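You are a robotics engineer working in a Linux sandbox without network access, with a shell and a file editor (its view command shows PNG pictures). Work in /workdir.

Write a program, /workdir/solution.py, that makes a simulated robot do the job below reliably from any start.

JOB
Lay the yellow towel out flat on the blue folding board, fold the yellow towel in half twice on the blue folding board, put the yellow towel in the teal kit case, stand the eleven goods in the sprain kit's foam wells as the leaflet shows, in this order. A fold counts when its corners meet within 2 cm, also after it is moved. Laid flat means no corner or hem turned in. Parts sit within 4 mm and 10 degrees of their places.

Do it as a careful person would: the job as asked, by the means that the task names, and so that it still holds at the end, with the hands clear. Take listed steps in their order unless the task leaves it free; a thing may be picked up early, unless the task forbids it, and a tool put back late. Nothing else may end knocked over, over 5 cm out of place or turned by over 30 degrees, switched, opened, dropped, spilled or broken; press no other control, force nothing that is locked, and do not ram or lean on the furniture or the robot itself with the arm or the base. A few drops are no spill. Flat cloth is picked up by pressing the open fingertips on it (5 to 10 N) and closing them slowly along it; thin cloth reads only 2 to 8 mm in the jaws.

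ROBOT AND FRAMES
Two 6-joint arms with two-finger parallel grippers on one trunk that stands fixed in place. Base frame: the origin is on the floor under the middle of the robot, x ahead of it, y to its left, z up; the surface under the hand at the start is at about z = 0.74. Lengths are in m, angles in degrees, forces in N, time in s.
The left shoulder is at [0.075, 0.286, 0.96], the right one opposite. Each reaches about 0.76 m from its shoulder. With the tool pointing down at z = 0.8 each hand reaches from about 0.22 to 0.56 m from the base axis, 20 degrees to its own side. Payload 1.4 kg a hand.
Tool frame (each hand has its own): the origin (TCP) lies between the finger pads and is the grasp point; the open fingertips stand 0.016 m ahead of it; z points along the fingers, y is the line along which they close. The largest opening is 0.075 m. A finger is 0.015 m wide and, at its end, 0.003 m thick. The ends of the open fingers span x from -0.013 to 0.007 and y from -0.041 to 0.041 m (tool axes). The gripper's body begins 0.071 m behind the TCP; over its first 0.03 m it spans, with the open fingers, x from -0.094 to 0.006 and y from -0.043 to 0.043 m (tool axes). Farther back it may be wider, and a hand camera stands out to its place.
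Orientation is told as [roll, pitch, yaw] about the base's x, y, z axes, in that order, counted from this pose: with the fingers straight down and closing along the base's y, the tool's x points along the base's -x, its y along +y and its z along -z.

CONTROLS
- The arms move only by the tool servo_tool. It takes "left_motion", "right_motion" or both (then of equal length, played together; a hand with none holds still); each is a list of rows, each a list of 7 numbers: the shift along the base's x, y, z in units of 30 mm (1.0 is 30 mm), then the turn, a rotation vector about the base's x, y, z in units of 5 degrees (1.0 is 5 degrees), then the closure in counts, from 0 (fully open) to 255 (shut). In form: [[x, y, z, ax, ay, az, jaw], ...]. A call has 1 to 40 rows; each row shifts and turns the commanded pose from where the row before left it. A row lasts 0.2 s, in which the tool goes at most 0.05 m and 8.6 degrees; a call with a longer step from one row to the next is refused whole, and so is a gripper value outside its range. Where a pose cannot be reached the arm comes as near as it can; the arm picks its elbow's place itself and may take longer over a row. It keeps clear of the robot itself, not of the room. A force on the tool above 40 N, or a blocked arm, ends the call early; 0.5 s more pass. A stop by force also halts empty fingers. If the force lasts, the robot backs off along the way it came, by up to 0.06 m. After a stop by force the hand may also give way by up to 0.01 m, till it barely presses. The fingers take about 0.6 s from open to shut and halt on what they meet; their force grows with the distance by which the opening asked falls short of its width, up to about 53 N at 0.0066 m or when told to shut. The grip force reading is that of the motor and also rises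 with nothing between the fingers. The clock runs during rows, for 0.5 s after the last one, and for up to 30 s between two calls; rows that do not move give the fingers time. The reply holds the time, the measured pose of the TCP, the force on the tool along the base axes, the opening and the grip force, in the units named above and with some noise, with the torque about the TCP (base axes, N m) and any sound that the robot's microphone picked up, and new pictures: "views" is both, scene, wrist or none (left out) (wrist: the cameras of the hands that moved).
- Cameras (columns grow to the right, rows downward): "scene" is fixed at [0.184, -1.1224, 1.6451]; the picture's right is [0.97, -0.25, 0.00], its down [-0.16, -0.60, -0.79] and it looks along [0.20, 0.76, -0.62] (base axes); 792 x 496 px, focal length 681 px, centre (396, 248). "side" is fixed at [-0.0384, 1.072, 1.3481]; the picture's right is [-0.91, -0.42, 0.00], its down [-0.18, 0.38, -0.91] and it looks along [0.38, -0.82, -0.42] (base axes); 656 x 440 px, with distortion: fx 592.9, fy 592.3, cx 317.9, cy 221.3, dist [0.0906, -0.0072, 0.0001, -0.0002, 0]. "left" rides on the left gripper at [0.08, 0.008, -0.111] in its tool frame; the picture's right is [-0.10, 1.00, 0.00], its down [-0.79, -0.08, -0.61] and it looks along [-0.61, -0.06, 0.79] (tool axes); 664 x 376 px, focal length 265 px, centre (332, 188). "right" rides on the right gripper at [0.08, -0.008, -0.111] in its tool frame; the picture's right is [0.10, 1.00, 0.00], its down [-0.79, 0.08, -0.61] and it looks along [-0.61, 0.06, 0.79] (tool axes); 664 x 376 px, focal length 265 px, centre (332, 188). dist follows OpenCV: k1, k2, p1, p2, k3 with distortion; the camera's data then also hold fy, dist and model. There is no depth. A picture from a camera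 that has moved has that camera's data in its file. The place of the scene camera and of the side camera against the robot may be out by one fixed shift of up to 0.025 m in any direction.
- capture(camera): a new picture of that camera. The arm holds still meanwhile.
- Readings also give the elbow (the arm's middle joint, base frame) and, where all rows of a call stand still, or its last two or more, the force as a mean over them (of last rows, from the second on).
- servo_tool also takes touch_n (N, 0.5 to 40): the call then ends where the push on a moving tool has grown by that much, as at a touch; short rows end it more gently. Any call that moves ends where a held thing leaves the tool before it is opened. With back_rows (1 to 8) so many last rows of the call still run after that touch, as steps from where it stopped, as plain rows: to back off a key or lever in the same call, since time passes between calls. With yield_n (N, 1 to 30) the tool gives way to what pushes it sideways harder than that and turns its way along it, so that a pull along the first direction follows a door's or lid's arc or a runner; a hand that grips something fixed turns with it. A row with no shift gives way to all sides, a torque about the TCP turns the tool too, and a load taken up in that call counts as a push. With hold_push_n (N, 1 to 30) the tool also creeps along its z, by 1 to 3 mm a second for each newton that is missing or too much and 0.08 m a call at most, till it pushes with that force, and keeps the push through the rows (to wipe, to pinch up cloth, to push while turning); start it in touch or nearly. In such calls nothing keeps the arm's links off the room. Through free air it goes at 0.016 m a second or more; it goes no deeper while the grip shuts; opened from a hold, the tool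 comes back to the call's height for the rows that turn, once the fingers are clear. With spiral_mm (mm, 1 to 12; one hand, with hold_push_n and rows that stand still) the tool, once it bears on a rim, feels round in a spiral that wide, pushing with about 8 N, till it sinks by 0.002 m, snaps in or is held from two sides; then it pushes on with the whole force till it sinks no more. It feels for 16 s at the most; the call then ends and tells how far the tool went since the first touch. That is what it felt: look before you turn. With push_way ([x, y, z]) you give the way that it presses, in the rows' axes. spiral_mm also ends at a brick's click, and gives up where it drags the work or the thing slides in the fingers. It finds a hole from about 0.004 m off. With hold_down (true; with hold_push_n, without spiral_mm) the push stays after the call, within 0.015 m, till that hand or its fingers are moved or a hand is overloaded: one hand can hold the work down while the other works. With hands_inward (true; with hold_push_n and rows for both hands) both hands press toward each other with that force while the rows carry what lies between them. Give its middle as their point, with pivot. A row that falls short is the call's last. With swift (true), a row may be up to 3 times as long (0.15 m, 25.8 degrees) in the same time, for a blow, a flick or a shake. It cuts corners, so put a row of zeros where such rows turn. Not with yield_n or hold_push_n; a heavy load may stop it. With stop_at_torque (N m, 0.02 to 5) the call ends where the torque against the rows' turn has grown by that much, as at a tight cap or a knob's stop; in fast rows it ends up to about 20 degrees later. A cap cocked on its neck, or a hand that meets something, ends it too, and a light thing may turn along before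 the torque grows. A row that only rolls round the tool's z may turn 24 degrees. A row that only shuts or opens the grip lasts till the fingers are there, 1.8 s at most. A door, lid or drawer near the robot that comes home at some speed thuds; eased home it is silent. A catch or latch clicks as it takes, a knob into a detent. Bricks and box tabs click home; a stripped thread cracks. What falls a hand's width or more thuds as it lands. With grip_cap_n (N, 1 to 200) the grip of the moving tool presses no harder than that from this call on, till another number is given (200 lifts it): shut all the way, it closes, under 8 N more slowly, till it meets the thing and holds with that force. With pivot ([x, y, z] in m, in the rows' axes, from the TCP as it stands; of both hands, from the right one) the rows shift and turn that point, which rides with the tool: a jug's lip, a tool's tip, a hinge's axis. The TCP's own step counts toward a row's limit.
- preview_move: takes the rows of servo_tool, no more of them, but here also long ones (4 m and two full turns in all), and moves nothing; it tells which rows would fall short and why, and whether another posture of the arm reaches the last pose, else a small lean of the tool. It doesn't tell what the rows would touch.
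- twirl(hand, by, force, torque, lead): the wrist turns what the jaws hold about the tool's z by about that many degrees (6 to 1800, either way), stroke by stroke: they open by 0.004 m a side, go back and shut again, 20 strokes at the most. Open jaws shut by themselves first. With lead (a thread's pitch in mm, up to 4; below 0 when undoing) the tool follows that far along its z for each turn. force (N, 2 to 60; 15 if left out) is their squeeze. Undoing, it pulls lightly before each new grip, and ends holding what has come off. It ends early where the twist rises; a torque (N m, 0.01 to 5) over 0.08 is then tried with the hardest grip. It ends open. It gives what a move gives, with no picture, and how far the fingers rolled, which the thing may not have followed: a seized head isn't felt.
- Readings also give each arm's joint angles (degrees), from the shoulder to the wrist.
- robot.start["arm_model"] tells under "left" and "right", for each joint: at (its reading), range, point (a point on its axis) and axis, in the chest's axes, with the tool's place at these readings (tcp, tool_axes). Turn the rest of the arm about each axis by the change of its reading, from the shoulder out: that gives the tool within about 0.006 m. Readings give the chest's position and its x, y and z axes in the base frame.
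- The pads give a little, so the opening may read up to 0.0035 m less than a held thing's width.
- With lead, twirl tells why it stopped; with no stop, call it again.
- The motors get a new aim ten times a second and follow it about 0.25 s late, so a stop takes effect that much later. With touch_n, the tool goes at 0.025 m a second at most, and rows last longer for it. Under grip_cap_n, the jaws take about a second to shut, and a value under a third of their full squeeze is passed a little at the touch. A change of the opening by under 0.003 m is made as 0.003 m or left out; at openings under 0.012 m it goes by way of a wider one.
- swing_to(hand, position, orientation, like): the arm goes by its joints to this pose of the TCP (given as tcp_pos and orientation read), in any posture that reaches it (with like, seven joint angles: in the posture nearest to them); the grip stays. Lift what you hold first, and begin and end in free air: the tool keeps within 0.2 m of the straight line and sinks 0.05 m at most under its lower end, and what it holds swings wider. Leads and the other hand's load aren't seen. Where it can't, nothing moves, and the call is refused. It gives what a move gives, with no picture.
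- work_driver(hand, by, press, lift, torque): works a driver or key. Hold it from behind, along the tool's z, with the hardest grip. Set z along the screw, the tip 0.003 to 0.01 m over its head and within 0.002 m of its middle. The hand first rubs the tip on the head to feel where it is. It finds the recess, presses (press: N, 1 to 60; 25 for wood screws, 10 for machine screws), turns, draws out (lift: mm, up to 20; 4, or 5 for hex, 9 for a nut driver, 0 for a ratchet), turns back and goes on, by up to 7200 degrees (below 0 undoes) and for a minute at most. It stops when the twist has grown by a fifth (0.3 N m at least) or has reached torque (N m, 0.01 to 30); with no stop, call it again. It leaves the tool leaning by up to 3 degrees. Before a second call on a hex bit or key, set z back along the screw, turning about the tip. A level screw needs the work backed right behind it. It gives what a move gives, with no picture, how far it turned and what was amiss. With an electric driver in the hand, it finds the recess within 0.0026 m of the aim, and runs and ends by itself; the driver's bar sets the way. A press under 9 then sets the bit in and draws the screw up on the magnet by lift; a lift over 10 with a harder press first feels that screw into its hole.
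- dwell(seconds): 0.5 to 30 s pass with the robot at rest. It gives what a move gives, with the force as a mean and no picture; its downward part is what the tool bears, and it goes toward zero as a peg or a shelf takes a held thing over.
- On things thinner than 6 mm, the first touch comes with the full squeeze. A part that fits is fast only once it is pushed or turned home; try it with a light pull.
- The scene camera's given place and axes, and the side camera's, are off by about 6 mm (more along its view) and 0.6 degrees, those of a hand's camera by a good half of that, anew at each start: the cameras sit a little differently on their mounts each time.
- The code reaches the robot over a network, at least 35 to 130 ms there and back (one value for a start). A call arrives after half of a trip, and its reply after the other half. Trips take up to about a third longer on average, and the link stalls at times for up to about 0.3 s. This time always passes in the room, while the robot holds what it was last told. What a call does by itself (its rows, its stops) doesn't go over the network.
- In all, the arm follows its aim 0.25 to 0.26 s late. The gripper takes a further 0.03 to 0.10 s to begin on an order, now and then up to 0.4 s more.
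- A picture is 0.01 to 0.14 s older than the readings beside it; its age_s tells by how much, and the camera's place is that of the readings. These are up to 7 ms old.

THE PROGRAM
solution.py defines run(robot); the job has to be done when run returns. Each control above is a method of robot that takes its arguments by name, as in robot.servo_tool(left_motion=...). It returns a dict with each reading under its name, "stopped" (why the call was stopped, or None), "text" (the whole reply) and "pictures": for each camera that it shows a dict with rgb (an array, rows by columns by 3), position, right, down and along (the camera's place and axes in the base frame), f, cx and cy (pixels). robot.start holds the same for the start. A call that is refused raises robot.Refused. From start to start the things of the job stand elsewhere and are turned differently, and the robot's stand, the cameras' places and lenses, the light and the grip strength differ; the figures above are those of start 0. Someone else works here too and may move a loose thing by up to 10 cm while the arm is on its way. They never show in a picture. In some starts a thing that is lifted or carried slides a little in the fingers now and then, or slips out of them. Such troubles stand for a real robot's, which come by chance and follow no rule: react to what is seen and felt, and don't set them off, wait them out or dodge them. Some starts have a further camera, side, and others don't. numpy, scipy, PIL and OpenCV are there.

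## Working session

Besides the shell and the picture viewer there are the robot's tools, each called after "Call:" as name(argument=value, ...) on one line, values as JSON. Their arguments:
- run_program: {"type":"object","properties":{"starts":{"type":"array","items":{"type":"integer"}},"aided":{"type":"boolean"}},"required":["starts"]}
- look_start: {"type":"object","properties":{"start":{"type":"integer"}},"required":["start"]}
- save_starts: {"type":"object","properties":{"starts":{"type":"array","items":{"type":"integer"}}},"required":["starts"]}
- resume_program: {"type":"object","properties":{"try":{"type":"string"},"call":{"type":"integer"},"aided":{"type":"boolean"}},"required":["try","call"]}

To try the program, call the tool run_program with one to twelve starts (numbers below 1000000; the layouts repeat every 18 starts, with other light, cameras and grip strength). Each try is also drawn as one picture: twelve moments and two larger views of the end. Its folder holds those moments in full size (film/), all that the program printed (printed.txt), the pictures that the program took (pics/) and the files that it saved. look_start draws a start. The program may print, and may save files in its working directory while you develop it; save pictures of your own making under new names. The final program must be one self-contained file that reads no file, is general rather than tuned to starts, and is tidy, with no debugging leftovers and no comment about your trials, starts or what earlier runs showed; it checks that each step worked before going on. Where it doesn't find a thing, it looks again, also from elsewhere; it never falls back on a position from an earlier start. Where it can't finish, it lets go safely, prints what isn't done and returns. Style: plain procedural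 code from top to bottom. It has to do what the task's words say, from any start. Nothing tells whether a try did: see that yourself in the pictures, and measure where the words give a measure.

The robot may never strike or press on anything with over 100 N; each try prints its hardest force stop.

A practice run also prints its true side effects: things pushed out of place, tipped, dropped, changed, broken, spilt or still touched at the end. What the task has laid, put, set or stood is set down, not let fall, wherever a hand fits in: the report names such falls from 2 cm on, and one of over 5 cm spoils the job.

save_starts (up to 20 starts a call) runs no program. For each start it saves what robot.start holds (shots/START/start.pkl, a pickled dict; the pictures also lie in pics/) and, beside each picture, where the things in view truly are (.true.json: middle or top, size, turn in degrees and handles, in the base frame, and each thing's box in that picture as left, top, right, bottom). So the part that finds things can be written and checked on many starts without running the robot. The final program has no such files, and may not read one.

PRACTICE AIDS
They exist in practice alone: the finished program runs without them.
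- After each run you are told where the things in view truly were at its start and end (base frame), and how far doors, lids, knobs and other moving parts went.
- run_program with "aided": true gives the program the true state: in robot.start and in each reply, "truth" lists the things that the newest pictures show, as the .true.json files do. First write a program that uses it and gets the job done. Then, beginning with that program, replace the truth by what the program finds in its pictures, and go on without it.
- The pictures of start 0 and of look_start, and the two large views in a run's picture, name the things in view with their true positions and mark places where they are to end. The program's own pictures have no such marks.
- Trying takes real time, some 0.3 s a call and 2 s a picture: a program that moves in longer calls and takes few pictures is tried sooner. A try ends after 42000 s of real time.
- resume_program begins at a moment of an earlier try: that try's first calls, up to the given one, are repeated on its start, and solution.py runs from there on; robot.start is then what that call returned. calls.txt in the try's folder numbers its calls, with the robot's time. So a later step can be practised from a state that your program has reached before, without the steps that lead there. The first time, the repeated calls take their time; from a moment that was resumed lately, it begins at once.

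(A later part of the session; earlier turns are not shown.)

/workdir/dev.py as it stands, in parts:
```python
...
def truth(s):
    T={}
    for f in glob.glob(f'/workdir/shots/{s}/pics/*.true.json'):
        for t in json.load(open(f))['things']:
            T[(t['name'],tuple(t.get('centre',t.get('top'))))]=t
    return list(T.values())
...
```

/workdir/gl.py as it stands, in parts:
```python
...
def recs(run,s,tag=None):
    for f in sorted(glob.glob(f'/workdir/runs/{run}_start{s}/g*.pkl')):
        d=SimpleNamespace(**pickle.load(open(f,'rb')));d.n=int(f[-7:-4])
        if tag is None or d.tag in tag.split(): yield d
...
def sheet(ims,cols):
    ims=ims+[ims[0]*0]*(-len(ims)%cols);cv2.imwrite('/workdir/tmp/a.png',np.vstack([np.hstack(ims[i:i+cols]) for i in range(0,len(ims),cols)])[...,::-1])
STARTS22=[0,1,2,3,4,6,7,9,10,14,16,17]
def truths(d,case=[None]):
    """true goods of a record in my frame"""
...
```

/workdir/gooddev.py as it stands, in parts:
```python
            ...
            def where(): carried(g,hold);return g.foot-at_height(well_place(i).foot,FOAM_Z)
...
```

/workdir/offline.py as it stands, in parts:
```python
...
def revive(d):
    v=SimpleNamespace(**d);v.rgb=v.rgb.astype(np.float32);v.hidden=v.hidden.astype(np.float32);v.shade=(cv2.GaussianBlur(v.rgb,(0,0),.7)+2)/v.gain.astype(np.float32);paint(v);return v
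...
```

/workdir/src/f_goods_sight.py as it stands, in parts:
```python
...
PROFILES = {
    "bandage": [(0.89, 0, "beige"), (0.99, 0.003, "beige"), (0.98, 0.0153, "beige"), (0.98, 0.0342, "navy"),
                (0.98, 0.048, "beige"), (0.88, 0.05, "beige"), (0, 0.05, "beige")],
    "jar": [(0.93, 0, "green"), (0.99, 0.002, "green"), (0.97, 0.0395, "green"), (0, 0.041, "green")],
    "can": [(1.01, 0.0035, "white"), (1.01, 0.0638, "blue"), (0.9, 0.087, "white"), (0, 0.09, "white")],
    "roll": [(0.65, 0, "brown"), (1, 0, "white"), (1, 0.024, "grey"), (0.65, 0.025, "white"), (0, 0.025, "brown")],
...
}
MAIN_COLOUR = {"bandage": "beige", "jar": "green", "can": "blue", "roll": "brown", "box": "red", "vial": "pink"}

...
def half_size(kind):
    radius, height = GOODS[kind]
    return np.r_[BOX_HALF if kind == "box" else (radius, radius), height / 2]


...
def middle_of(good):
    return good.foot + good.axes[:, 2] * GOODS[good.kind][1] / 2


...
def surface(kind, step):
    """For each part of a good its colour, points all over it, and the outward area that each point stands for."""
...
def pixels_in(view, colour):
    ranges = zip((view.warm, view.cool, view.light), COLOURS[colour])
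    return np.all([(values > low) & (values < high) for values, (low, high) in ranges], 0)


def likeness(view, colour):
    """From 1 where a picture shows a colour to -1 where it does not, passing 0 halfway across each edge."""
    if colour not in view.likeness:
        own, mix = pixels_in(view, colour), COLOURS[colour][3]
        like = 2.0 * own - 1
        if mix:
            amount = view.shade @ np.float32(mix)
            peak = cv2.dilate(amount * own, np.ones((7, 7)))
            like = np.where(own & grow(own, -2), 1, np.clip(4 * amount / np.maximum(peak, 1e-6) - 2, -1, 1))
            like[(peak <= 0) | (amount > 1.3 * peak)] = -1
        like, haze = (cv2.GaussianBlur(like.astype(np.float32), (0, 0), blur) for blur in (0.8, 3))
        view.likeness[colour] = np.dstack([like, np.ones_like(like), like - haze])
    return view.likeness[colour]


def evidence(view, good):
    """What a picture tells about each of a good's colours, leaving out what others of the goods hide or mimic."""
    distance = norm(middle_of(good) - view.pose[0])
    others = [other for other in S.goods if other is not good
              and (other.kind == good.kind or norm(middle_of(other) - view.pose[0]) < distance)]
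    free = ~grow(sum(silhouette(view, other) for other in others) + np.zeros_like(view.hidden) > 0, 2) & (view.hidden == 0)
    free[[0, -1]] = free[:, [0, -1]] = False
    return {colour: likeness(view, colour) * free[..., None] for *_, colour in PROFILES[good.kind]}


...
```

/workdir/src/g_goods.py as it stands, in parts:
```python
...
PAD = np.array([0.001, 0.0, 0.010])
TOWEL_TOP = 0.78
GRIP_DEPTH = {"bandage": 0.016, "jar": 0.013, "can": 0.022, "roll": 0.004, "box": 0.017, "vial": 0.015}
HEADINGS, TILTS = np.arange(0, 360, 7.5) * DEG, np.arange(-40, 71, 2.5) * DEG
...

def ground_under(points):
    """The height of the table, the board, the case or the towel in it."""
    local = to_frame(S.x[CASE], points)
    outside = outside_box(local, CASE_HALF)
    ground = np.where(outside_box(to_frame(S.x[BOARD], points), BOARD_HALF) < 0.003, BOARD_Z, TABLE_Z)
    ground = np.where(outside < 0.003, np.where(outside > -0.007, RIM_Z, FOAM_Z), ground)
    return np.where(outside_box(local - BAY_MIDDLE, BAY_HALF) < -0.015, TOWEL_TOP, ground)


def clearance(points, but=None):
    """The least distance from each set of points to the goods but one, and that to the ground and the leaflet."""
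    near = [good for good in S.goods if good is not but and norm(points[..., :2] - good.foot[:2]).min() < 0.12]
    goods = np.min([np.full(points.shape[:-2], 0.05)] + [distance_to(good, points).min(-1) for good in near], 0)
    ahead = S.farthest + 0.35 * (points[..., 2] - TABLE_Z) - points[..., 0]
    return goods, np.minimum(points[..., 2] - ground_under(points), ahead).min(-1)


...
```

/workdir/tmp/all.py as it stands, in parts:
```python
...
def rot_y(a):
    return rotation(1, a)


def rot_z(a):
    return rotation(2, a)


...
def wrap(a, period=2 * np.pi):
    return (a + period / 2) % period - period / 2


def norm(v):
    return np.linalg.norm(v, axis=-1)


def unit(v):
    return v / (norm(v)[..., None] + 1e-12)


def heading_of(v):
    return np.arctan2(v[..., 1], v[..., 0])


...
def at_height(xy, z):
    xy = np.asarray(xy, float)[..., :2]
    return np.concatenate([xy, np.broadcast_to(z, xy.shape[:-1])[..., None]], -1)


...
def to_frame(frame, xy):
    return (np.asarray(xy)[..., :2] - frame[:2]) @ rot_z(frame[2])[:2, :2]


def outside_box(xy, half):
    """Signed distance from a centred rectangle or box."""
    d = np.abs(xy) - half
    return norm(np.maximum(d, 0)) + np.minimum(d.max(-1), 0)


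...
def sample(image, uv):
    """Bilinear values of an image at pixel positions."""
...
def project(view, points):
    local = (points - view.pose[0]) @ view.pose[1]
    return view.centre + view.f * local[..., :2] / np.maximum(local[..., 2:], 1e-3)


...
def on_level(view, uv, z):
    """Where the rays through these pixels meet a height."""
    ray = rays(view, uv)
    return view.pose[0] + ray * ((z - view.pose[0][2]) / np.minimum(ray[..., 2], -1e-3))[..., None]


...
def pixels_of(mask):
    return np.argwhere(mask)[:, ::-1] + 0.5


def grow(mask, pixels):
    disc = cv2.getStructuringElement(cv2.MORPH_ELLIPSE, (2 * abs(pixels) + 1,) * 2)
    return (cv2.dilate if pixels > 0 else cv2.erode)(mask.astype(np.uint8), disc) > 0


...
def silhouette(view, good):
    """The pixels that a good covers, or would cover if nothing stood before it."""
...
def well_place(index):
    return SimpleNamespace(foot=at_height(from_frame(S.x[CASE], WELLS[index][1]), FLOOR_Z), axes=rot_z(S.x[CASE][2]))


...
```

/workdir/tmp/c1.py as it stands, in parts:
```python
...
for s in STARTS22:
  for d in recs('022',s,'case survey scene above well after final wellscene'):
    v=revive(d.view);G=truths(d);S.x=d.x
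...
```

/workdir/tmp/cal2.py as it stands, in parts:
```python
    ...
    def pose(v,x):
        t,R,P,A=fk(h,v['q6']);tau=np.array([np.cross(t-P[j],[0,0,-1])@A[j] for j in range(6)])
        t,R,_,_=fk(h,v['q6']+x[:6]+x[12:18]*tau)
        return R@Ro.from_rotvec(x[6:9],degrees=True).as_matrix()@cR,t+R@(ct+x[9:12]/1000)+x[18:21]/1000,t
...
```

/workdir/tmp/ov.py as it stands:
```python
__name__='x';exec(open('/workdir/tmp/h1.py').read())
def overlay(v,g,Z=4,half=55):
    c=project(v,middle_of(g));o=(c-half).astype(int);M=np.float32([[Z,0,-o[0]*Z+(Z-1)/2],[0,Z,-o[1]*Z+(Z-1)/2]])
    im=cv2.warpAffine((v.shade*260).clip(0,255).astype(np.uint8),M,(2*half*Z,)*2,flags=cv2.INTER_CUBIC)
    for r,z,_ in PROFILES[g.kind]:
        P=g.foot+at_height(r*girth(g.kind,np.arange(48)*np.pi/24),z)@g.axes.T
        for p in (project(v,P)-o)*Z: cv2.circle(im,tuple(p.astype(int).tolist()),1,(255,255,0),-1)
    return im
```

```bash
cd /workdir && python3 - <<'E'
s=open('/workdir/src/f_goods_sight.py').read()
a=s.index("def evidence")
s=s[:a]+'''def covered_by(view, goods, margin):
    return grow(np.any([np.zeros(view.hidden.shape)] + [silhouette(view, good) for good in goods], 0), margin)


def evidence(view, good):
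    """What a picture tells about each of a good's colours, leaving out what other goods hide or mimic."""
    distance = norm(middle_of(good) - view.pose[0])
    others = [other for other in S.goods if other is not good
              and (other.kind == good.kind or norm(middle_of(other) - view.pose[0]) < distance)]
    free = ~covered_by(view, others, 2) & (view.hidden == 0)
    free[[0, -1]] = free[:, [0, -1]] = False
    return {colour: likeness(view, colour) * free[..., None] for *_, colour in PROFILES[good.kind]}


def coverage(good, feet, axes, view, maps, step):
    """For many poses: the pixels that agree less those that don't, those seen, the edges that agree, all pixels."""
    totals = np.zeros((len(feet), 4))
    sunk = FOAM_Z if outside_box(to_frame(S.x[CASE], good.foot), CASE_HALF) < 0 else 0
    cameras, alongs = ((view.pose[0] - feet)[:, None] @ axes)[:, 0], view.pose[1][:, 2] @ axes
    for colour, points, areas in surface(good.kind, step):
        facing = np.maximum(cameras @ areas.T - (points * areas).sum(1), 0)
        points, facing = points[facing.any(0)], facing[:, facing.any(0)]
        spots = feet[:, None] + points @ axes.transpose(0, 2, 1)
        depths = np.maximum(alongs @ points.T - (cameras * alongs).sum(1, keepdims=True), 0.03)
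        pixels = facing * view.f ** 2 / depths ** 3 * np.clip((spots[..., 2] - sunk) / 0.002 + 0.5, 0, 1)
        totals += np.c_[(pixels[:, None] @ sample(maps[colour], project(view, spots)))[:, 0], pixels.sum(1)]
    return totals


def share_seen(good, view):
    totals = coverage(good, good.foot[None], good.axes[None], view, evidence(view, good), 0.004)[0]
    return totals[1] / (totals[3] + 1e-6)


def fit_good(good, views, shifts, turns=(), pivot=None):
    """Where pictures show a good, given some likely shifts and turns about a pivot, and how well it matches there."""
    freedoms = np.array([np.r_[shift, 0, 0, 0] for shift in shifts] + [np.r_[0, 0, 0, turn] for turn in turns])
    maps, pivot = [evidence(view, good) for view in views], middle_of(good) if pivot is None else pivot
    mean, root, chance = np.zeros(len(freedoms)), np.eye(len(freedoms)), np.random.default_rng(0)
    step = 0.0012 * 1.5 ** int(np.log(max(min(norm(good.foot - view.pose[0]) for view in views) / 0.15, 1)) / 0.4)

    def judge(amounts, step):
        moves = amounts @ freedoms
        turn = Rotation.from_rotvec(moves[:, 3:]).as_matrix()
        feet, axes = pivot + moves[:, :3] + turn @ (good.foot - pivot), turn @ good.axes
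        return feet, axes, np.array([coverage(good, feet, axes, *each, step) for each in zip(views, maps)])

    for rounds in range(12):
        steps = chance.normal(size=(8 * len(mean) + 8, len(mean))) @ root
        trials = mean + np.vstack([steps, -steps])
        totals = judge(trials, step * (2 if rounds < 6 else 1))[2]
        scores = totals @ ([1, 0, 0.5, 0] if rounds < 3 else [0.1, 0, 2, 0])
        scores = (scores / (0.2 * np.sqrt(totals[..., 3].mean(1, keepdims=True)) + 1)).sum(0)
        best = trials[np.argsort(2.5 * np.log1p(trials ** 2 / 4).sum(1) - scores)[:len(trials) // 5]]
        root = np.linalg.cholesky(0.25 * root.T @ root + 0.75 * (best - mean).T @ (best - mean) / len(best)).T
        mean = best.mean(0)
    feet, axes, totals = judge(mean[None], step)
    shares = totals[:, 0] / (totals[:, 0, 3:] + 1e-6)
    return SimpleNamespace(kind=good.kind, foot=feet[0], axes=axes[0], shown=shares[:, 1].max(),
                           match=shares[:, 0].sum() / (shares[:, 1].sum() + 0.05))


def ground_under(points):
    """The height of the table, the board, the case or the towel in it."""
    local = to_frame(S.x[CASE], points)
    outside = outside_box(local, CASE_HALF)
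    ground = np.where(outside_box(to_frame(S.x[BOARD], points), BOARD_HALF) < 0.003, BOARD_Z, TABLE_Z)
    ground = np.where(outside < 0.003, np.where(outside > -0.007, RIM_Z, FOAM_Z), ground)
    return np.where(outside_box(local - BAY_MIDDLE, BAY_HALF) < -0.015, TOWEL_TOP, ground)


def resting(kind, xy, heading, lying):
    """A good that stands at a spot, or lies there with its top toward a heading."""
    axes, half = rot_z(heading), half_size(kind)
    if lying:
        axes = axes @ rot_y(np.pi / 2) @ rot_z(np.pi / 2)
    middle = at_height(xy, ground_under(xy) + half[1 if lying else 2])
    return SimpleNamespace(kind=kind, foot=middle - half[2] * axes[:, 2], axes=axes)


def stands(good):
    return good.axes[2, 2] > np.cos(8 * DEG)


def fit_resting(good, view, spread, turn):
    """Where a picture shows a good that keeps its posture on level ground."""
    turns = [turn * UP] * (good.kind == "box" or not stands(good))
    seen = fit_good(good, [view], np.diag([spread, spread, 0.0007]), turns)
    seen.foot[2], seen.distance = good.foot[2], norm(middle_of(seen) - view.pose[0])
    return seen


def stands_out(good, view):
    """Whether a good shows against the table, the board or the case, unlike a picture or a thing in the room."""
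    body = silhouette(view, good)
    around = grow(body, 7) & ~grow(body, 3) & ~covered_by(view, S.goods, 2) & (view.hidden == 0)
    table = (np.abs(view.warm) < 0.05) & (np.abs(view.cool + 0.01) < 0.04) & (view.light > 0.45)
    return (pixels_in(view, MAIN_COLOUR[good.kind])[around].sum() < 0.3 * around.sum()
            and (ground_under(middle_of(good)) > TABLE_Z or table[around].sum() > 0.35 * around.sum()))


def good_in_patch(view, kind, uv):
    """The standing or lying good that best explains a patch of its main colour, if there is one."""
    radius, height = GOODS[kind]
    level = height if kind == "roll" else 0.4 * height
    xy = on_level(view, uv.mean(0), TABLE_Z + level)[:2]
    xy = on_level(view, uv.mean(0), ground_under(xy) + level)[:2]
    distance = norm(at_height(xy, TABLE_Z + level) - view.pose[0])
    area = len(uv) * (distance / view.f) ** 2 / (2 * radius * (0.008 if kind == "roll" else height))
    if distance > 0.65 or not 0.15 < area < 8 or outside_box(xy - [0.48, -0.05], [0.4, 0.65]) > 0:
        return None
    best = max((fit_resting(resting(kind, xy, heading, False), view, 0.007, 0.5)
                for heading in np.arange(3 if kind == "box" else 1) * np.pi / 3), key=lambda seen: seen.match)
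    if best.match < 0.68:
        spots = on_level(view, uv, ground_under(xy) + radius)[:, :2]
        way = heading_of(np.linalg.eigh(np.cov(spots.T))[1][:, 1])
        for turn in np.arange(4) * np.pi / 2 if height < 3 * radius else (0, np.pi):
            seen = fit_resting(resting(kind, spots.mean(0), way + turn, True), view, 0.007, 0.3)
            if seen.match > best.match + 0.08 * stands(best):
                best = seen
    return best if best.match > 0.4 and best.shown > 0.6 and stands_out(best, view) else None


def forget(good):
    S.goods = [other for other in S.goods if other is not good]


def see_goods(view):
    """Bring the loose goods up to date with a picture: move those it shows, drop those it lacks, add new ones."""
    for good in sorted(S.goods, key=lambda good: norm(good.foot - view.pose[0])):
        distance = norm(middle_of(good) - view.pose[0])
        if good.well is None and distance < max(1.5 * good.distance, 0.3) and share_seen(good, view) > 0.5:
            seen = fit_resting(good, view, 0.005 + 0.01 * distance, 0.15)
            if seen.match < 0.3 and seen.shown > 0.5:
                forget(good)
            elif seen.match > 0.3 and distance < max(good.distance, 0.2):
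                vars(good).update(vars(seen))
    for kind, colour in MAIN_COLOUR.items():
        own = pixels_in(view, colour) & (view.hidden == 0) & ~covered_by(view, S.goods, 5)
        patches, count = ndimage.label(grow(grow(grow(own, -1), 4 if kind == "bandage" else 2), -1))
        for label in np.flatnonzero(np.bincount(patches.ravel())[1:] > 20) + 1:
            seen = good_in_patch(view, kind, pixels_of(patches == label))
            twins = [good for good in S.goods if seen and norm(middle_of(good) - middle_of(seen)) < 0.018 + 0.02 * seen.distance]
            if seen and not twins:
                S.goods.append(SimpleNamespace(well=None, **vars(seen)))
'''
s=s.replace('MAIN_COLOUR = {','TOWEL_TOP = 0.775\nMAIN_COLOUR = {')
open('/workdir/src/f_goods_sight.py','w').write(s)
s=open('/workdir/src/g_goods.py').read()
a=s.index('def ground_under');b=s.index('def clearance');s=s[:a]+s[b:];s=s.replace('TOWEL_TOP = 0.78\n','')
open('/workdir/src/g_goods.py','w').write(s)
E
cat > tmp/h3.py <<'E'
exec(open('/workdir/tmp/ov.py').read())
import sys,dev
for s in map(int,sys.argv[1:]):
    S.goods=[];t0=time.time();G=None;L=[]
    for d in recs('022',s,'case survey'):
        S.x=d.x;v=revive(d.view);see_goods(v);L.append(len(S.goods))
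    d.T=dev.truth(s);T=truths(d);E=[]
    for g in S.goods:
        t=min([t for t in T if t.kind==g.kind],key=lambda t:norm(t.centre-middle_of(g)));e=norm(t.centre-middle_of(g));t.found=e<.02
        E.append('%s%s %.0f/%.2f%s'%(g.kind[:3],'' if stands(g) else '(lying)',e*1e3,g.match,(' %s'%g.foot.round(2) if e>.015 else '')+(' yaw%d'%(wrap(heading_of(g.axes[:,0])-heading_of(t.axes[:,0]),np.pi)/DEG) if g.kind=='box' else '')))
    print(s,L,'%.0fs'%(time.time()-t0),', '.join(sorted(E)),'MISSING',[(t.kind,t.foot[:2].round(2).tolist()) for t in T if not getattr(t,'found',0)])
E
python3 tmp/h3.py 0 1 2 3 4 6 & python3 tmp/h3.py 7 9 10 14 16 17; wait
```

```text
7 [2, 5, 9, 10] 3s ban 2/0.74, box 1/0.74 yaw0, can 1/0.73, jar 2/0.82, rol 1/0.76, rol(lying) 41/0.87 [ 0.19 -0.29  0.76], via 0/0.72, via 1/0.62, via 1/0.68, via 2/0.61 MISSING [('bandage', [0.25, -0.21]), ('roll', [0.22, -0.31])]
9 [2, 7, 9, 11] 3s ban 0/0.79, ban 1/0.65, box 2/0.81 yaw0, can 1/0.65, jar 1/0.87, rol 1/0.58, rol 1/0.62, via 1/0.64, via 2/0.59, via 2/0.72, via 2/0.74 MISSING []
10 [1, 6, 9, 11] 5s ban 2/0.62, ban 4/0.55, box 1/0.88 yaw-1, can 1/0.72, jar 2/0.81, rol 1/0.68, rol 3/0.48, via 2/0.59, via 2/0.61, via 2/0.68, via 2/0.69 MISSING []
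14 [8, 10, 11, 11] 3s ban 1/0.66, box 1/0.74 yaw-2, can 2/0.71, jar 1/0.83, rol 1/0.41, rol 1/0.47, rol(lying) 676/0.51 [0.22 0.39 0.76], via 2/0.54, via 2/0.58, via 2/0.61, via 2/0.69 MISSING [('bandage', [0.28, -0.23])]
16 [3, 9, 10, 10] 5s ban 1/0.71, ban 1/0.73, box 1/0.66 yaw-2, can 1/0.68, jar 1/0.77, rol 2/0.54, via 1/0.58, via 1/0.59, via 2/0.55, via 2/0.58 MISSING [('roll', [0.41, -0.35])]
17 [3, 6, 8, 8] 3s box 1/0.78 yaw-2, can 2/0.65, jar 2/0.86, rol 1/0.69, via 2/0.57, via 2/0.59, via 3/0.55, via 3/0.60 MISSING [('bandage', [0.23, -0.2]), ('bandage', [0.3, -0.19]), ('roll', [0.42, -0.18])]
0 [6, 10, 11, 11] 3s ban 2/0.65, ban 2/0.67, box 1/0.78 yaw0, can 0/0.65, jar 2/0.83, rol 1/0.59, rol 2/0.80, via 1/0.57, via 1/0.61, via 1/0.67, via 1/0.67 MISSING []
1 [5, 11, 12, 11] 5s ban 1/0.86, ban 2/0.70, box 1/0.70 yaw1, jar 2/0.81, rol 1/0.33, rol(lying) 26/0.41 [ 0.25 -0.34  0.76], rol(lying) 549/0.42 [0.35 0.25 0.77], via 1/0.53, via 1/0.58, via 2/0.59, via(lying) 18/0.62 [ 0.73 -0.35  0.75] MISSING [('can', [0.24, -0.3]), ('roll', [0.5, -0.29]), ('roll', [0.25, -0.37])]
2 [0, 3, 9, 10] 4s ban 1/0.77, ban 2/0.76, box 1/0.65 yaw3, can 2/0.66, jar 2/0.70, rol 1/0.49, rol 1/0.78, via 2/0.55, via 3/0.57, via 3/0.58 MISSING [('vial', [0.31, -0.17])]
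3 [0, 6, 8, 8] 3s ban 3/0.70, ban 6/0.64, box 2/0.82 yaw-2, jar 4/0.81, rol 2/0.66, via 0/0.61, via 0/0.62, via 1/0.65 MISSING [('can', [0.37, -0.28]), ('roll', [0.32, -0.14]), ('vial', [0.32, -0.21])]
4 [1, 5, 9, 9] 4s ban 1/0.71, ban 2/0.68, box 3/0.68 yaw1, jar 1/0.85, rol 2/0.62, rol 2/0.75, via 1/0.65, via 1/0.69, via 2/0.56 MISSING [('can', [0.38, -0.46]), ('vial', [0.34, -0.41])]
6 [1, 6, 9, 9] 3s ban 1/0.67, ban 2/0.77, box 1/0.76 yaw0, can 1/0.74, jar 1/0.86, rol 3/0.63, via 1/0.65, via 1/0.68, via 2/0.68 MISSING [('roll', [0.43, -0.21]), ('vial', [0.31, -0.36])]
```

```bash
cd /workdir && python3 - <<'E'
s=open('/workdir/src/f_goods_sight.py').read()
s=s.replace("def good_in_patch(view, kind, uv):","def good_in_patch(view, kind, uv, may_lie):").replace("    if best.match < 0.68:","    if may_lie and best.match < 0.68:")
s=s.replace("def see_goods(view):","def see_goods(view, fallen=()):").replace("pixels_of(patches == label))","pixels_of(patches == label), kind in fallen)")
open('/workdir/src/f_goods_sight.py','w').write(s)
E
cat > tmp/h3.py <<'E'
exec(open('/workdir/tmp/ov.py').read())
import sys,dev
ims=[]
for s in map(int,sys.argv[1:]):
    S.goods=[];t0=time.time();G=None;L=[];V=[]
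    for d in recs('022',s,'case survey'):
        S.x=d.x;v=revive(d.view);see_goods(v);L.append(len(S.goods));V.append(v)
    d.T=dev.truth(s);T=truths(d);E=[]
    for g in S.goods:
        t=min([t for t in T if t.kind==g.kind],key=lambda t:norm(t.centre-middle_of(g)));e=norm(t.centre-middle_of(g));t.found=e<.02
        if e>.005: E.append('%s%s %.0f/%.2f%s'%(g.kind[:3],'' if stands(g) else '(lying)',e*1e3,g.match,(' %s'%g.foot.round(2) if e>.015 else '')))
    M=[t for t in T if not getattr(t,'found',0)]
    print(s,L,'%.0fs'%(time.time()-t0),', '.join(sorted(E)),'MISSING',[(t.kind,[round(float(share_seen(t,v)),1) for v in V]) for t in M])
    for t in M:
        for v in V:
            if share_seen(t,v)>.6:
                f=fit_resting(t,v,.007,.3);im=overlay(v,f,3,37);cv2.putText(im,'%d %.2f %d'%(s,f.match,stands_out(f,v)),(3,12),0,.42,(255,80,80));ims.append(im)
sheet(ims,6)
E
python3 tmp/h3.py 0 1 2 3 4 6 7 9 10 14 16 17
```

```text
0 [6, 10, 11, 11] 2s  MISSING []
1 [3, 7, 8, 9] 2s  MISSING [('can', [0.0, 0.9, 0.0, 0.0]), ('roll', [0.0, 1.0, 0.0, 0.0])]
2 [0, 3, 9, 10] 2s  MISSING [('vial', [0.0, 0.0, 0.0, 0.0])]
3 [0, 6, 8, 8] 1s ban 6/0.64 MISSING [('can', [0.0, 1.0, 0.3, 0.0]), ('roll', [0.3, 0.0, 0.0, 0.0]), ('vial', [0.0, 0.0, 0.0, 0.0])]
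4 [1, 5, 9, 9] 2s  MISSING [('can', [0.0, 1.0, 0.1, 0.0]), ('vial', [0.0, 1.0, 0.0, 0.0])]
6 [1, 6, 9, 9] 2s  MISSING [('roll', [0.0, 0.2, 0.0, 0.0]), ('vial', [0.0, 1.0, 0.0, 0.0])]
7 [2, 4, 8, 9] 1s  MISSING [('bandage', [0.0, 0.0, 0.0, 0.0]), ('roll', [0.0, 1.0, 0.0, 0.0])]
9 [2, 7, 9, 11] 2s  MISSING []
10 [1, 6, 9, 11] 2s  MISSING []
14 [8, 9, 10, 10] 2s  MISSING [('bandage', [0.0, 0.4, 0.0, 0.0])]
16 [3, 9, 10, 10] 2s  MISSING [('roll', [0.0, 0.4, 1.0, 0.0])]
17 [3, 6, 8, 8] 1s  MISSING [('bandage', [0.0, 0.3, 0.0, 0.0]), ('bandage', [0.0, 0.5, 0.0, 0.0]), ('roll', [0.4, 0.1, 0.0, 0.0])]
```

View /workdir/tmp/a.png

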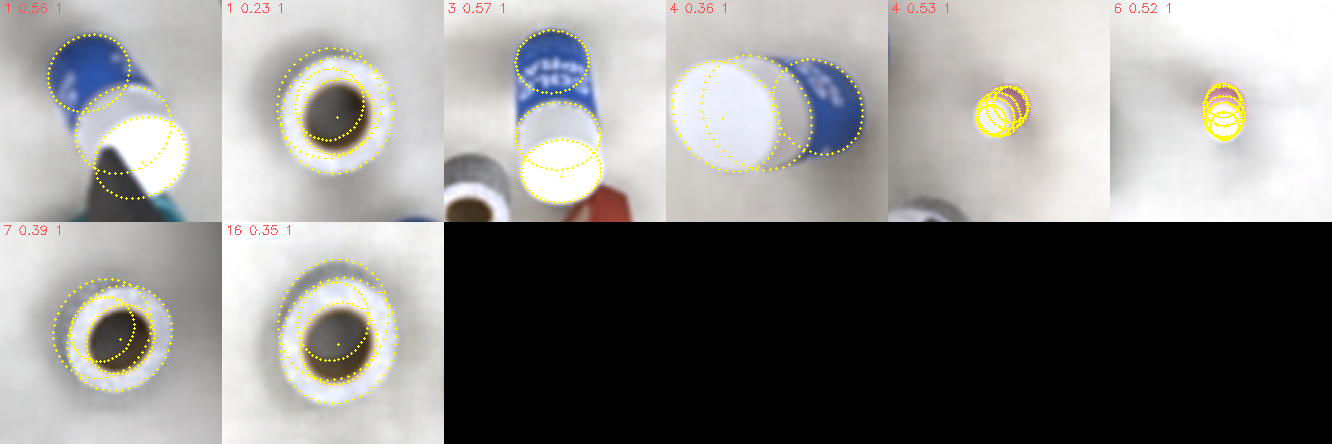

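```bash
cd /workdir && python3 - <<'E'
s=open('/workdir/src/f_goods_sight.py').read()
s=s.replace("        like = 2.0 * own - 1\n","""        if colour == "brown":
            own |= grow(own, 8) & (view.light < 0.45) & (view.cool < -0.01) & (view.warm > -0.02)
        like = 2.0 * own - 1
""")
s=s.replace("not 0.15 < area < 8","not 0.05 < area < 8").replace("[1:] > 20)","[1:] > 12)").replace('grow(grow(grow(own, -1), 4 if kind == "bandage" else 2), -1)','grow(grow(grow(own, -1), 5 if kind == "bandage" else 3), -1)').replace("best.match > 0.4 and","best.match > 0.35 and")
open('/workdir/src/f_goods_sight.py','w').write(s)
E
python3 tmp/h3.py 0 1 2 3 4 6 7 9 10 14 16 17 & python3 tmp/h1.py | grep roll; wait
```

```text
0 [6, 10, 11, 11] 2s  MISSING []
1 [3, 9, 10, 11] 2s  MISSING []
2 [0, 3, 9, 10] 2s  MISSING [('vial', [0.0, 0.0, 0.0, 0.0])]
3 [0, 7, 9, 9] 2s ban 6/0.64 MISSING [('roll', [0.3, 0.0, 0.0, 0.0]), ('vial', [0.0, 0.0, 0.0, 0.0])]
4 [1, 8, 11, 11] 2s  MISSING []
6 [1, 7, 10, 10] 2s  MISSING [('roll', [0.0, 0.2, 0.0, 0.0])]
7 [2, 5, 9, 10] 2s  MISSING [('bandage', [0.0, 0.0, 0.0, 0.0])]
9 [2, 7, 9, 11] 2s  MISSING []
10 [1, 6, 9, 11] 2s  MISSING []
14 [7, 9, 10, 10] 2s  MISSING [('bandage', [0.0, 0.4, 0.0, 0.0])]
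16 [3, 9, 11, 11] 2s  MISSING []
17 [3, 6, 8, 8] 2s  MISSING [('bandage', [0.0, 0.3, 0.0, 0.0]), ('bandage', [0.0, 0.5, 0.0, 0.0]), ('roll', [0.4, 0.1, 0.0, 0.0])]Traceback (most recent call last):
  File "/workdir/tmp/h1.py", line 14, in <module>
    fit_good(g,[v],F,d.tool[0]+a@PAD)
    ~~~~~~~~^^^^^^^^^^^^^^^^^^^^^^^^^
  File "/workdir/tmp/all.py", line 1678, in fit_good
    freedoms = np.array([np.r_[shift, 0, 0, 0] for shift in shifts] + [np.r_[0, 0, 0, turn] for turn in turns])
ValueError: setting an array element with a sequence. The requested array has an inhomogeneous shape after 1 dimensions. The detected shape was (7,) + inhomogeneous part.
Traceback (most recent call last):
  File "/workdir/tmp/h3.py", line 18, in <module>
    sheet(ims,6)
    ~~~~~^^^^^^^
  File "<string>", line 11, in sheet
IndexError: list index out of range
```

```bash
cd /workdir && python3 - <<'E'
s=open('/workdir/tmp/h1.py').read()
s=s.replace("fit_good(g,[v],F,d.tool[0]+a@PAD)","vars(g).update(vars(fit_good(g,[v],[f[:3] for f in F[:3]],[F[3][3:]],d.tool[0]+a@PAD)))")
open('/workdir/tmp/h1.py','w').write(s)
E
cat > tmp/h4.py <<'E'
exec(open('/workdir/tmp/ov.py').read())
import sys
good=[];ims=[]
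for s in STARTS22:
    for d in recs('022',s,'after final'):
      S.x=d.x;S.goods=d.goods;v=revive(d.view);TT=truths(d)
      for g in S.goods:
        if getattr(g,'well',None) in d.filled: wp=well_place(g.well);g.foot,g.axes=wp.foot,wp.axes
      for g in ([d.target] if d.tag=='after' else [g for g in S.goods if getattr(g,'well',None) in d.filled]):
        T=[t for t in TT if t.kind==g.kind and norm(t.centre-middle_of(g))<.028];t=min(T,key=lambda t:norm(t.centre-middle_of(g))) if T else None
        f=fit_good(g,[v],np.diag([.002,.002,.002]),[[.1,0,0],[0,.1,0]],g.foot+.01*UP);H=GOODS[g.kind][1]
        top=(f.foot+f.axes[:,2]*H-g.foot-H*UP);ray=unit(g.foot+H*UP-v.pose[0]);cr=norm(top-ray*(top@ray))
        c=fit_good(g,[v],np.diag([.0007,.0007,.0005]))
        ok=t is not None and t.tilt<5 and norm(t.centre-middle_of(g))<.004
        r=(s,d.n,d.tag,g.kind,int(d.case_seen),t and (t.tilt,((t.centre-middle_of(g))*1e3).round().tolist()),'tilt',round(np.arccos(f.axes[2,2])/DEG),'top',round(cr*1e3,1),'z',round((f.foot-g.foot)[2]*1e3,1),'match',round(f.match,2),round(c.match,2),'shown',round(f.shown,2))
        if ok: good.append(r)
        if not ok or r[7]>8 or cr>.004 or f.match<.35:
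            print('  ok' if ok else 'BAD ',*r)
            if ok: im=overlay(v,f,2,55);cv2.putText(im,'%d %d'%(s,d.n),(3,12),0,.42,(255,80,80));ims.append(im)
for k in GOODS: print(k,*[np.percentile([r[i] for r in good if r[3]==k],[0,50,90,100]).round(2) for i in (7,9,11,13,14)])
sheet(ims,6)
E
python3 tmp/h4.py & python3 tmp/h1.py | grep roll; wait
```

```text
roll 36 kin [1.  0.6 0.8] [1.5 1.4 1.1] fit [-0.  -0.1  0.5] [0.7 0.5 0.8] ray [-0.2 -0.1  0.4] [1.2 0.5 0.5] tilt -2.6 2.5 match [0.36 0.72] 0.05
roll 2 25 [-1.1  1.5  2.9] [-1.5 -0.8  1.2] [-1.9 -0.8  0.5] -5.1 0 0.65
roll 7 32 [ 1.4  2.9 -6.2] [ 2.7  1.8 -4.3] [5.2 1.8 0.8] 3.1 6 0.36
roll 7 34 [-0.5  0.1  1.9] [-1.2  1.   0.8] [-1.1  1.  -0.8] -0.3 6 0.63
roll 17 22 [ 2.5 -0.2  2.7] [-0.6 -0.6  1.9] [-1.4 -0.6  1.5] -5.9 0 0.68
roll 17 25 [0.3 0.5 0. ] [-0.9 -0.3  1.8] [-1.7 -0.3  1.2] -6.8 0 0.68
roll 17 28 [ 1.9 -1.9  1.1] [ 4.  -1.1 -0.8] [ 4.  -1.1  0.4] -4.8 1 0.66
roll 17 31 [-0.1 -0.1  0.3] [ 2.3 -0.8 -0.5] [ 2.3 -0.8  0.1] -6.5 0 0.65
roll 17 33 [0.8 1.1 0.6] [ 2.1 -0.9 -0.3] [ 2.1 -0.9  0.3] -6.4 0 0.67
BAD  0 23 after can 0 (96, [6.0, 9.0, -10.0]) tilt 59 top 18.4 z 8.6 match 0.17 -0.56 shown 1.0
BAD  0 29 after roll 0 (19, [1.0, 1.0, 6.0]) tilt 25 top 3.5 z 4.8 match 0.89 0.27 shown 0.99
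BAD  0 47 final can 0 (96, [7.0, 7.0, -10.0]) tilt 64 top 30.2 z 13.8 match 0.36 -0.46 shown 0.97
BAD  0 47 final roll 0 (19, [1.0, 1.0, 6.0]) tilt 13 top 7.4 z 9.2 match 0.7 0.56 shown 0.9
BAD  1 16 after jar 0 None tilt 0 top 0.0 z 0.0 match 0.0 0.0 shown 0.0
BAD  2 31 after roll 0 (28, [-0.0, -1.0, 8.0]) tilt 27 top 1.7 z 10.3 match 0.57 0.29 shown 1.0
  ok 2 62 final roll 0 (0, [0.0, -2.0, -0.0]) tilt 15 top 2.1 z 4.1 match 0.49 0.48 shown 0.92
BAD  2 62 final roll 0 (28, [-0.0, -1.0, 8.0]) tilt 30 top 2.3 z 11.7 match 0.41 0.21 shown 1.0
BAD  3 45 after vial 0 (57, [-13.0, -8.0, 1.0]) tilt 1 top 1.2 z -0.4 match 0.04 -0.0 shown 0.25
  ok 3 46 final roll 0 (0, [-0.0, 1.0, -0.0]) tilt 9 top 1.6 z 2.3 match 0.5 0.5 shown 0.92
BAD  3 46 final vial 0 (57, [-13.0, -8.0, 1.0]) tilt 35 top 10.7 z 5.3 match 0.57 0.27 shown 0.97
BAD  4 36 after box 1 (45, [-0.0, 10.0, 2.0]) tilt 39 top 24.0 z 7.8 match 0.69 0.53 shown 0.97
  ok 4 49 final roll 0 (0, [1.0, -2.0, -0.0]) tilt 13 top 2.7 z 1.8 match 0.44 0.38 shown 0.77
BAD  4 49 final box 0 (45, [-0.0, 10.0, 1.0]) tilt 31 top 20.0 z 8.6 match 0.69 0.58 shown 1.0
BAD  6 34 after roll 0 (22, [-1.0, 0.0, 8.0]) tilt 22 top 3.5 z 9.0 match 0.75 0.55 shown 1.0
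BAD  6 42 after roll 1 (22, [-1.0, -1.0, 8.0]) tilt 22 top 2.8 z 8.8 match 0.74 0.52 shown 0.97
BAD  6 62 final roll 0 (22, [-1.0, 0.0, 8.0]) tilt 22 top 6.4 z 9.1 match 0.67 0.58 shown 0.99
BAD  6 62 final roll 0 (22, [-1.0, -1.0, 8.0]) tilt 20 top 5.7 z 5.4 match 0.51 0.42 shown 0.83
BAD  7 27 after roll 0 None tilt 3 top 1.7 z 1.4 match -0.33 -0.35 shown 1.0
  ok 7 36 after roll 0 (0, [-1.0, -1.0, -0.0]) tilt 23 top 7.9 z 15.1 match 0.46 0.21 shown 1.0
BAD  7 57 after vial 0 (90, [15.0, -10.0, -4.0]) tilt 23 top 17.2 z 4.4 match 0.66 0.74 shown 0.65
BAD  7 62 final roll 0 None tilt 7 top 5.2 z -2.3 match -0.88 -0.94 shown 0.99
  ok 7 62 final roll 0 (0, [-2.0, -1.0, -0.0]) tilt 12 top 13.3 z 3.4 match 0.59 0.63 shown 0.92
  ok 7 62 final vial 0 (3, [-0.0, 2.0, 0.0]) tilt 7 top 5.0 z 1.3 match 0.73 0.74 shown 1.0
BAD  7 62 final vial 0 (90, [15.0, -10.0, -4.0]) tilt 10 top 5.4 z 1.1 match 0.41 0.39 shown 1.0
BAD  9 43 after vial 0 None tilt 5 top 4.6 z -0.8 match -0.93 -0.94 shown 0.66
BAD  9 56 after vial 0 (12, [-2.0, -2.0, 1.0]) tilt 10 top 7.9 z 0.8 match 0.37 0.35 shown 0.44
  ok 9 57 final box 0 (0, [2.0, -1.0, -0.0]) tilt 4 top 4.6 z 2.0 match 0.88 0.9 shown 1.0
BAD  9 57 final vial 0 (12, [-2.0, -2.0, 1.0]) tilt 12 top 8.0 z 0.3 match 0.67 0.46 shown 0.99
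BAD  9 57 final vial 0 (84, [-16.0, 1.0, -2.0]) tilt 4 top 7.6 z -0.0 match 0.24 0.24 shown 0.8
BAD  9 57 final vial 0 (15, [0.0, 5.0, 1.0]) tilt 14 top 10.4 z -0.0 match 0.71 0.47 shown 0.84
BAD  14 13 after bandage 1 (17, [-5.0, -1.0, 5.0]) tilt 18 top 5.3 z 5.4 match 0.82 0.64 shown 1.0
  ok 14 36 after box 1 (0, [0.0, -3.0, -0.0]) tilt 14 top 7.2 z -0.1 match 0.68 0.63 shown 1.0
BAD  14 44 after vial 1 (90, [-21.0, -8.0, -4.0]) tilt 12 top 10.3 z -0.4 match 0.46 0.41 shown 0.99
  ok 14 54 final roll 0 (0, [-1.0, -3.0, -0.0]) tilt 10 top 2.7 z 0.7 match 0.58 0.58 shown 0.79
  ok 14 54 final box 0 (0, [-0.0, -3.0, -0.0]) tilt 7 top 4.7 z 0.4 match 0.77 0.65 shown 1.0
BAD  14 54 final vial 0 (90, [-13.0, -8.0, -4.0]) tilt 43 top 19.7 z 8.0 match 0.61 0.45 shown 0.96
BAD  16 28 after roll 1 (0, [-12.0, -12.0, 14.0]) tilt 15 top 21.4 z 1.7 match 0.56 0.38 shown 0.99
BAD  16 46 final roll 0 (39, [-5.0, -2.0, 10.0]) tilt 30 top 6.0 z 2.9 match 0.26 -0.1 shown 0.83
BAD  16 46 final vial 0 (14, [4.0, -0.0, 1.0]) tilt 16 top 11.4 z 2.8 match 0.75 0.51 shown 1.0
  ok 17 59 final roll 0 (0, [0.0, -0.0, -0.0]) tilt 9 top 0.9 z 7.4 match 0.47 0.46 shown 0.93
bandage [0. 2. 4. 5.] [0.2 1.3 2.  2.5] [-1.5   0.    0.88  1.8 ] [0.61 0.77 0.82 0.84] [0.57 0.77 0.79 0.82]
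jar [0.  2.5 4.9 8. ] [0.5  1.6  3.59 3.8 ] [0.   1.3  2.38 2.5 ] [0.72 0.8  0.87 0.89] [0.73 0.81 0.89 0.92]
can [0. 2. 3. 4.] [0.3 1.3 2.8 3.2] [-0.7  1.3  2.   2.8] [0.49 0.77 0.81 0.82] [0.5  0.77 0.82 0.83]
roll [ 1.  4. 12. 23.] [ 0.1  1.4  2.7 13.3] [ 0.4  2.3  4.3 15.1] [0.43 0.74 0.83 0.84] [0.21 0.77 0.84 0.86]
box [ 0.   2.   4.3 14. ] [0.5  1.65 4.61 7.2 ] [-0.1   0.6   1.82  2.2 ] [0.68 0.86 0.9  0.91] [0.63 0.86 0.92 0.92]
vial [0. 3. 4. 7.] [0.1  1.7  3.47 5.  ] [-0.2  1.1  2.2  2.8] [0.37 0.72 0.81 0.84] [0.42 0.74 0.83 0.85]
```

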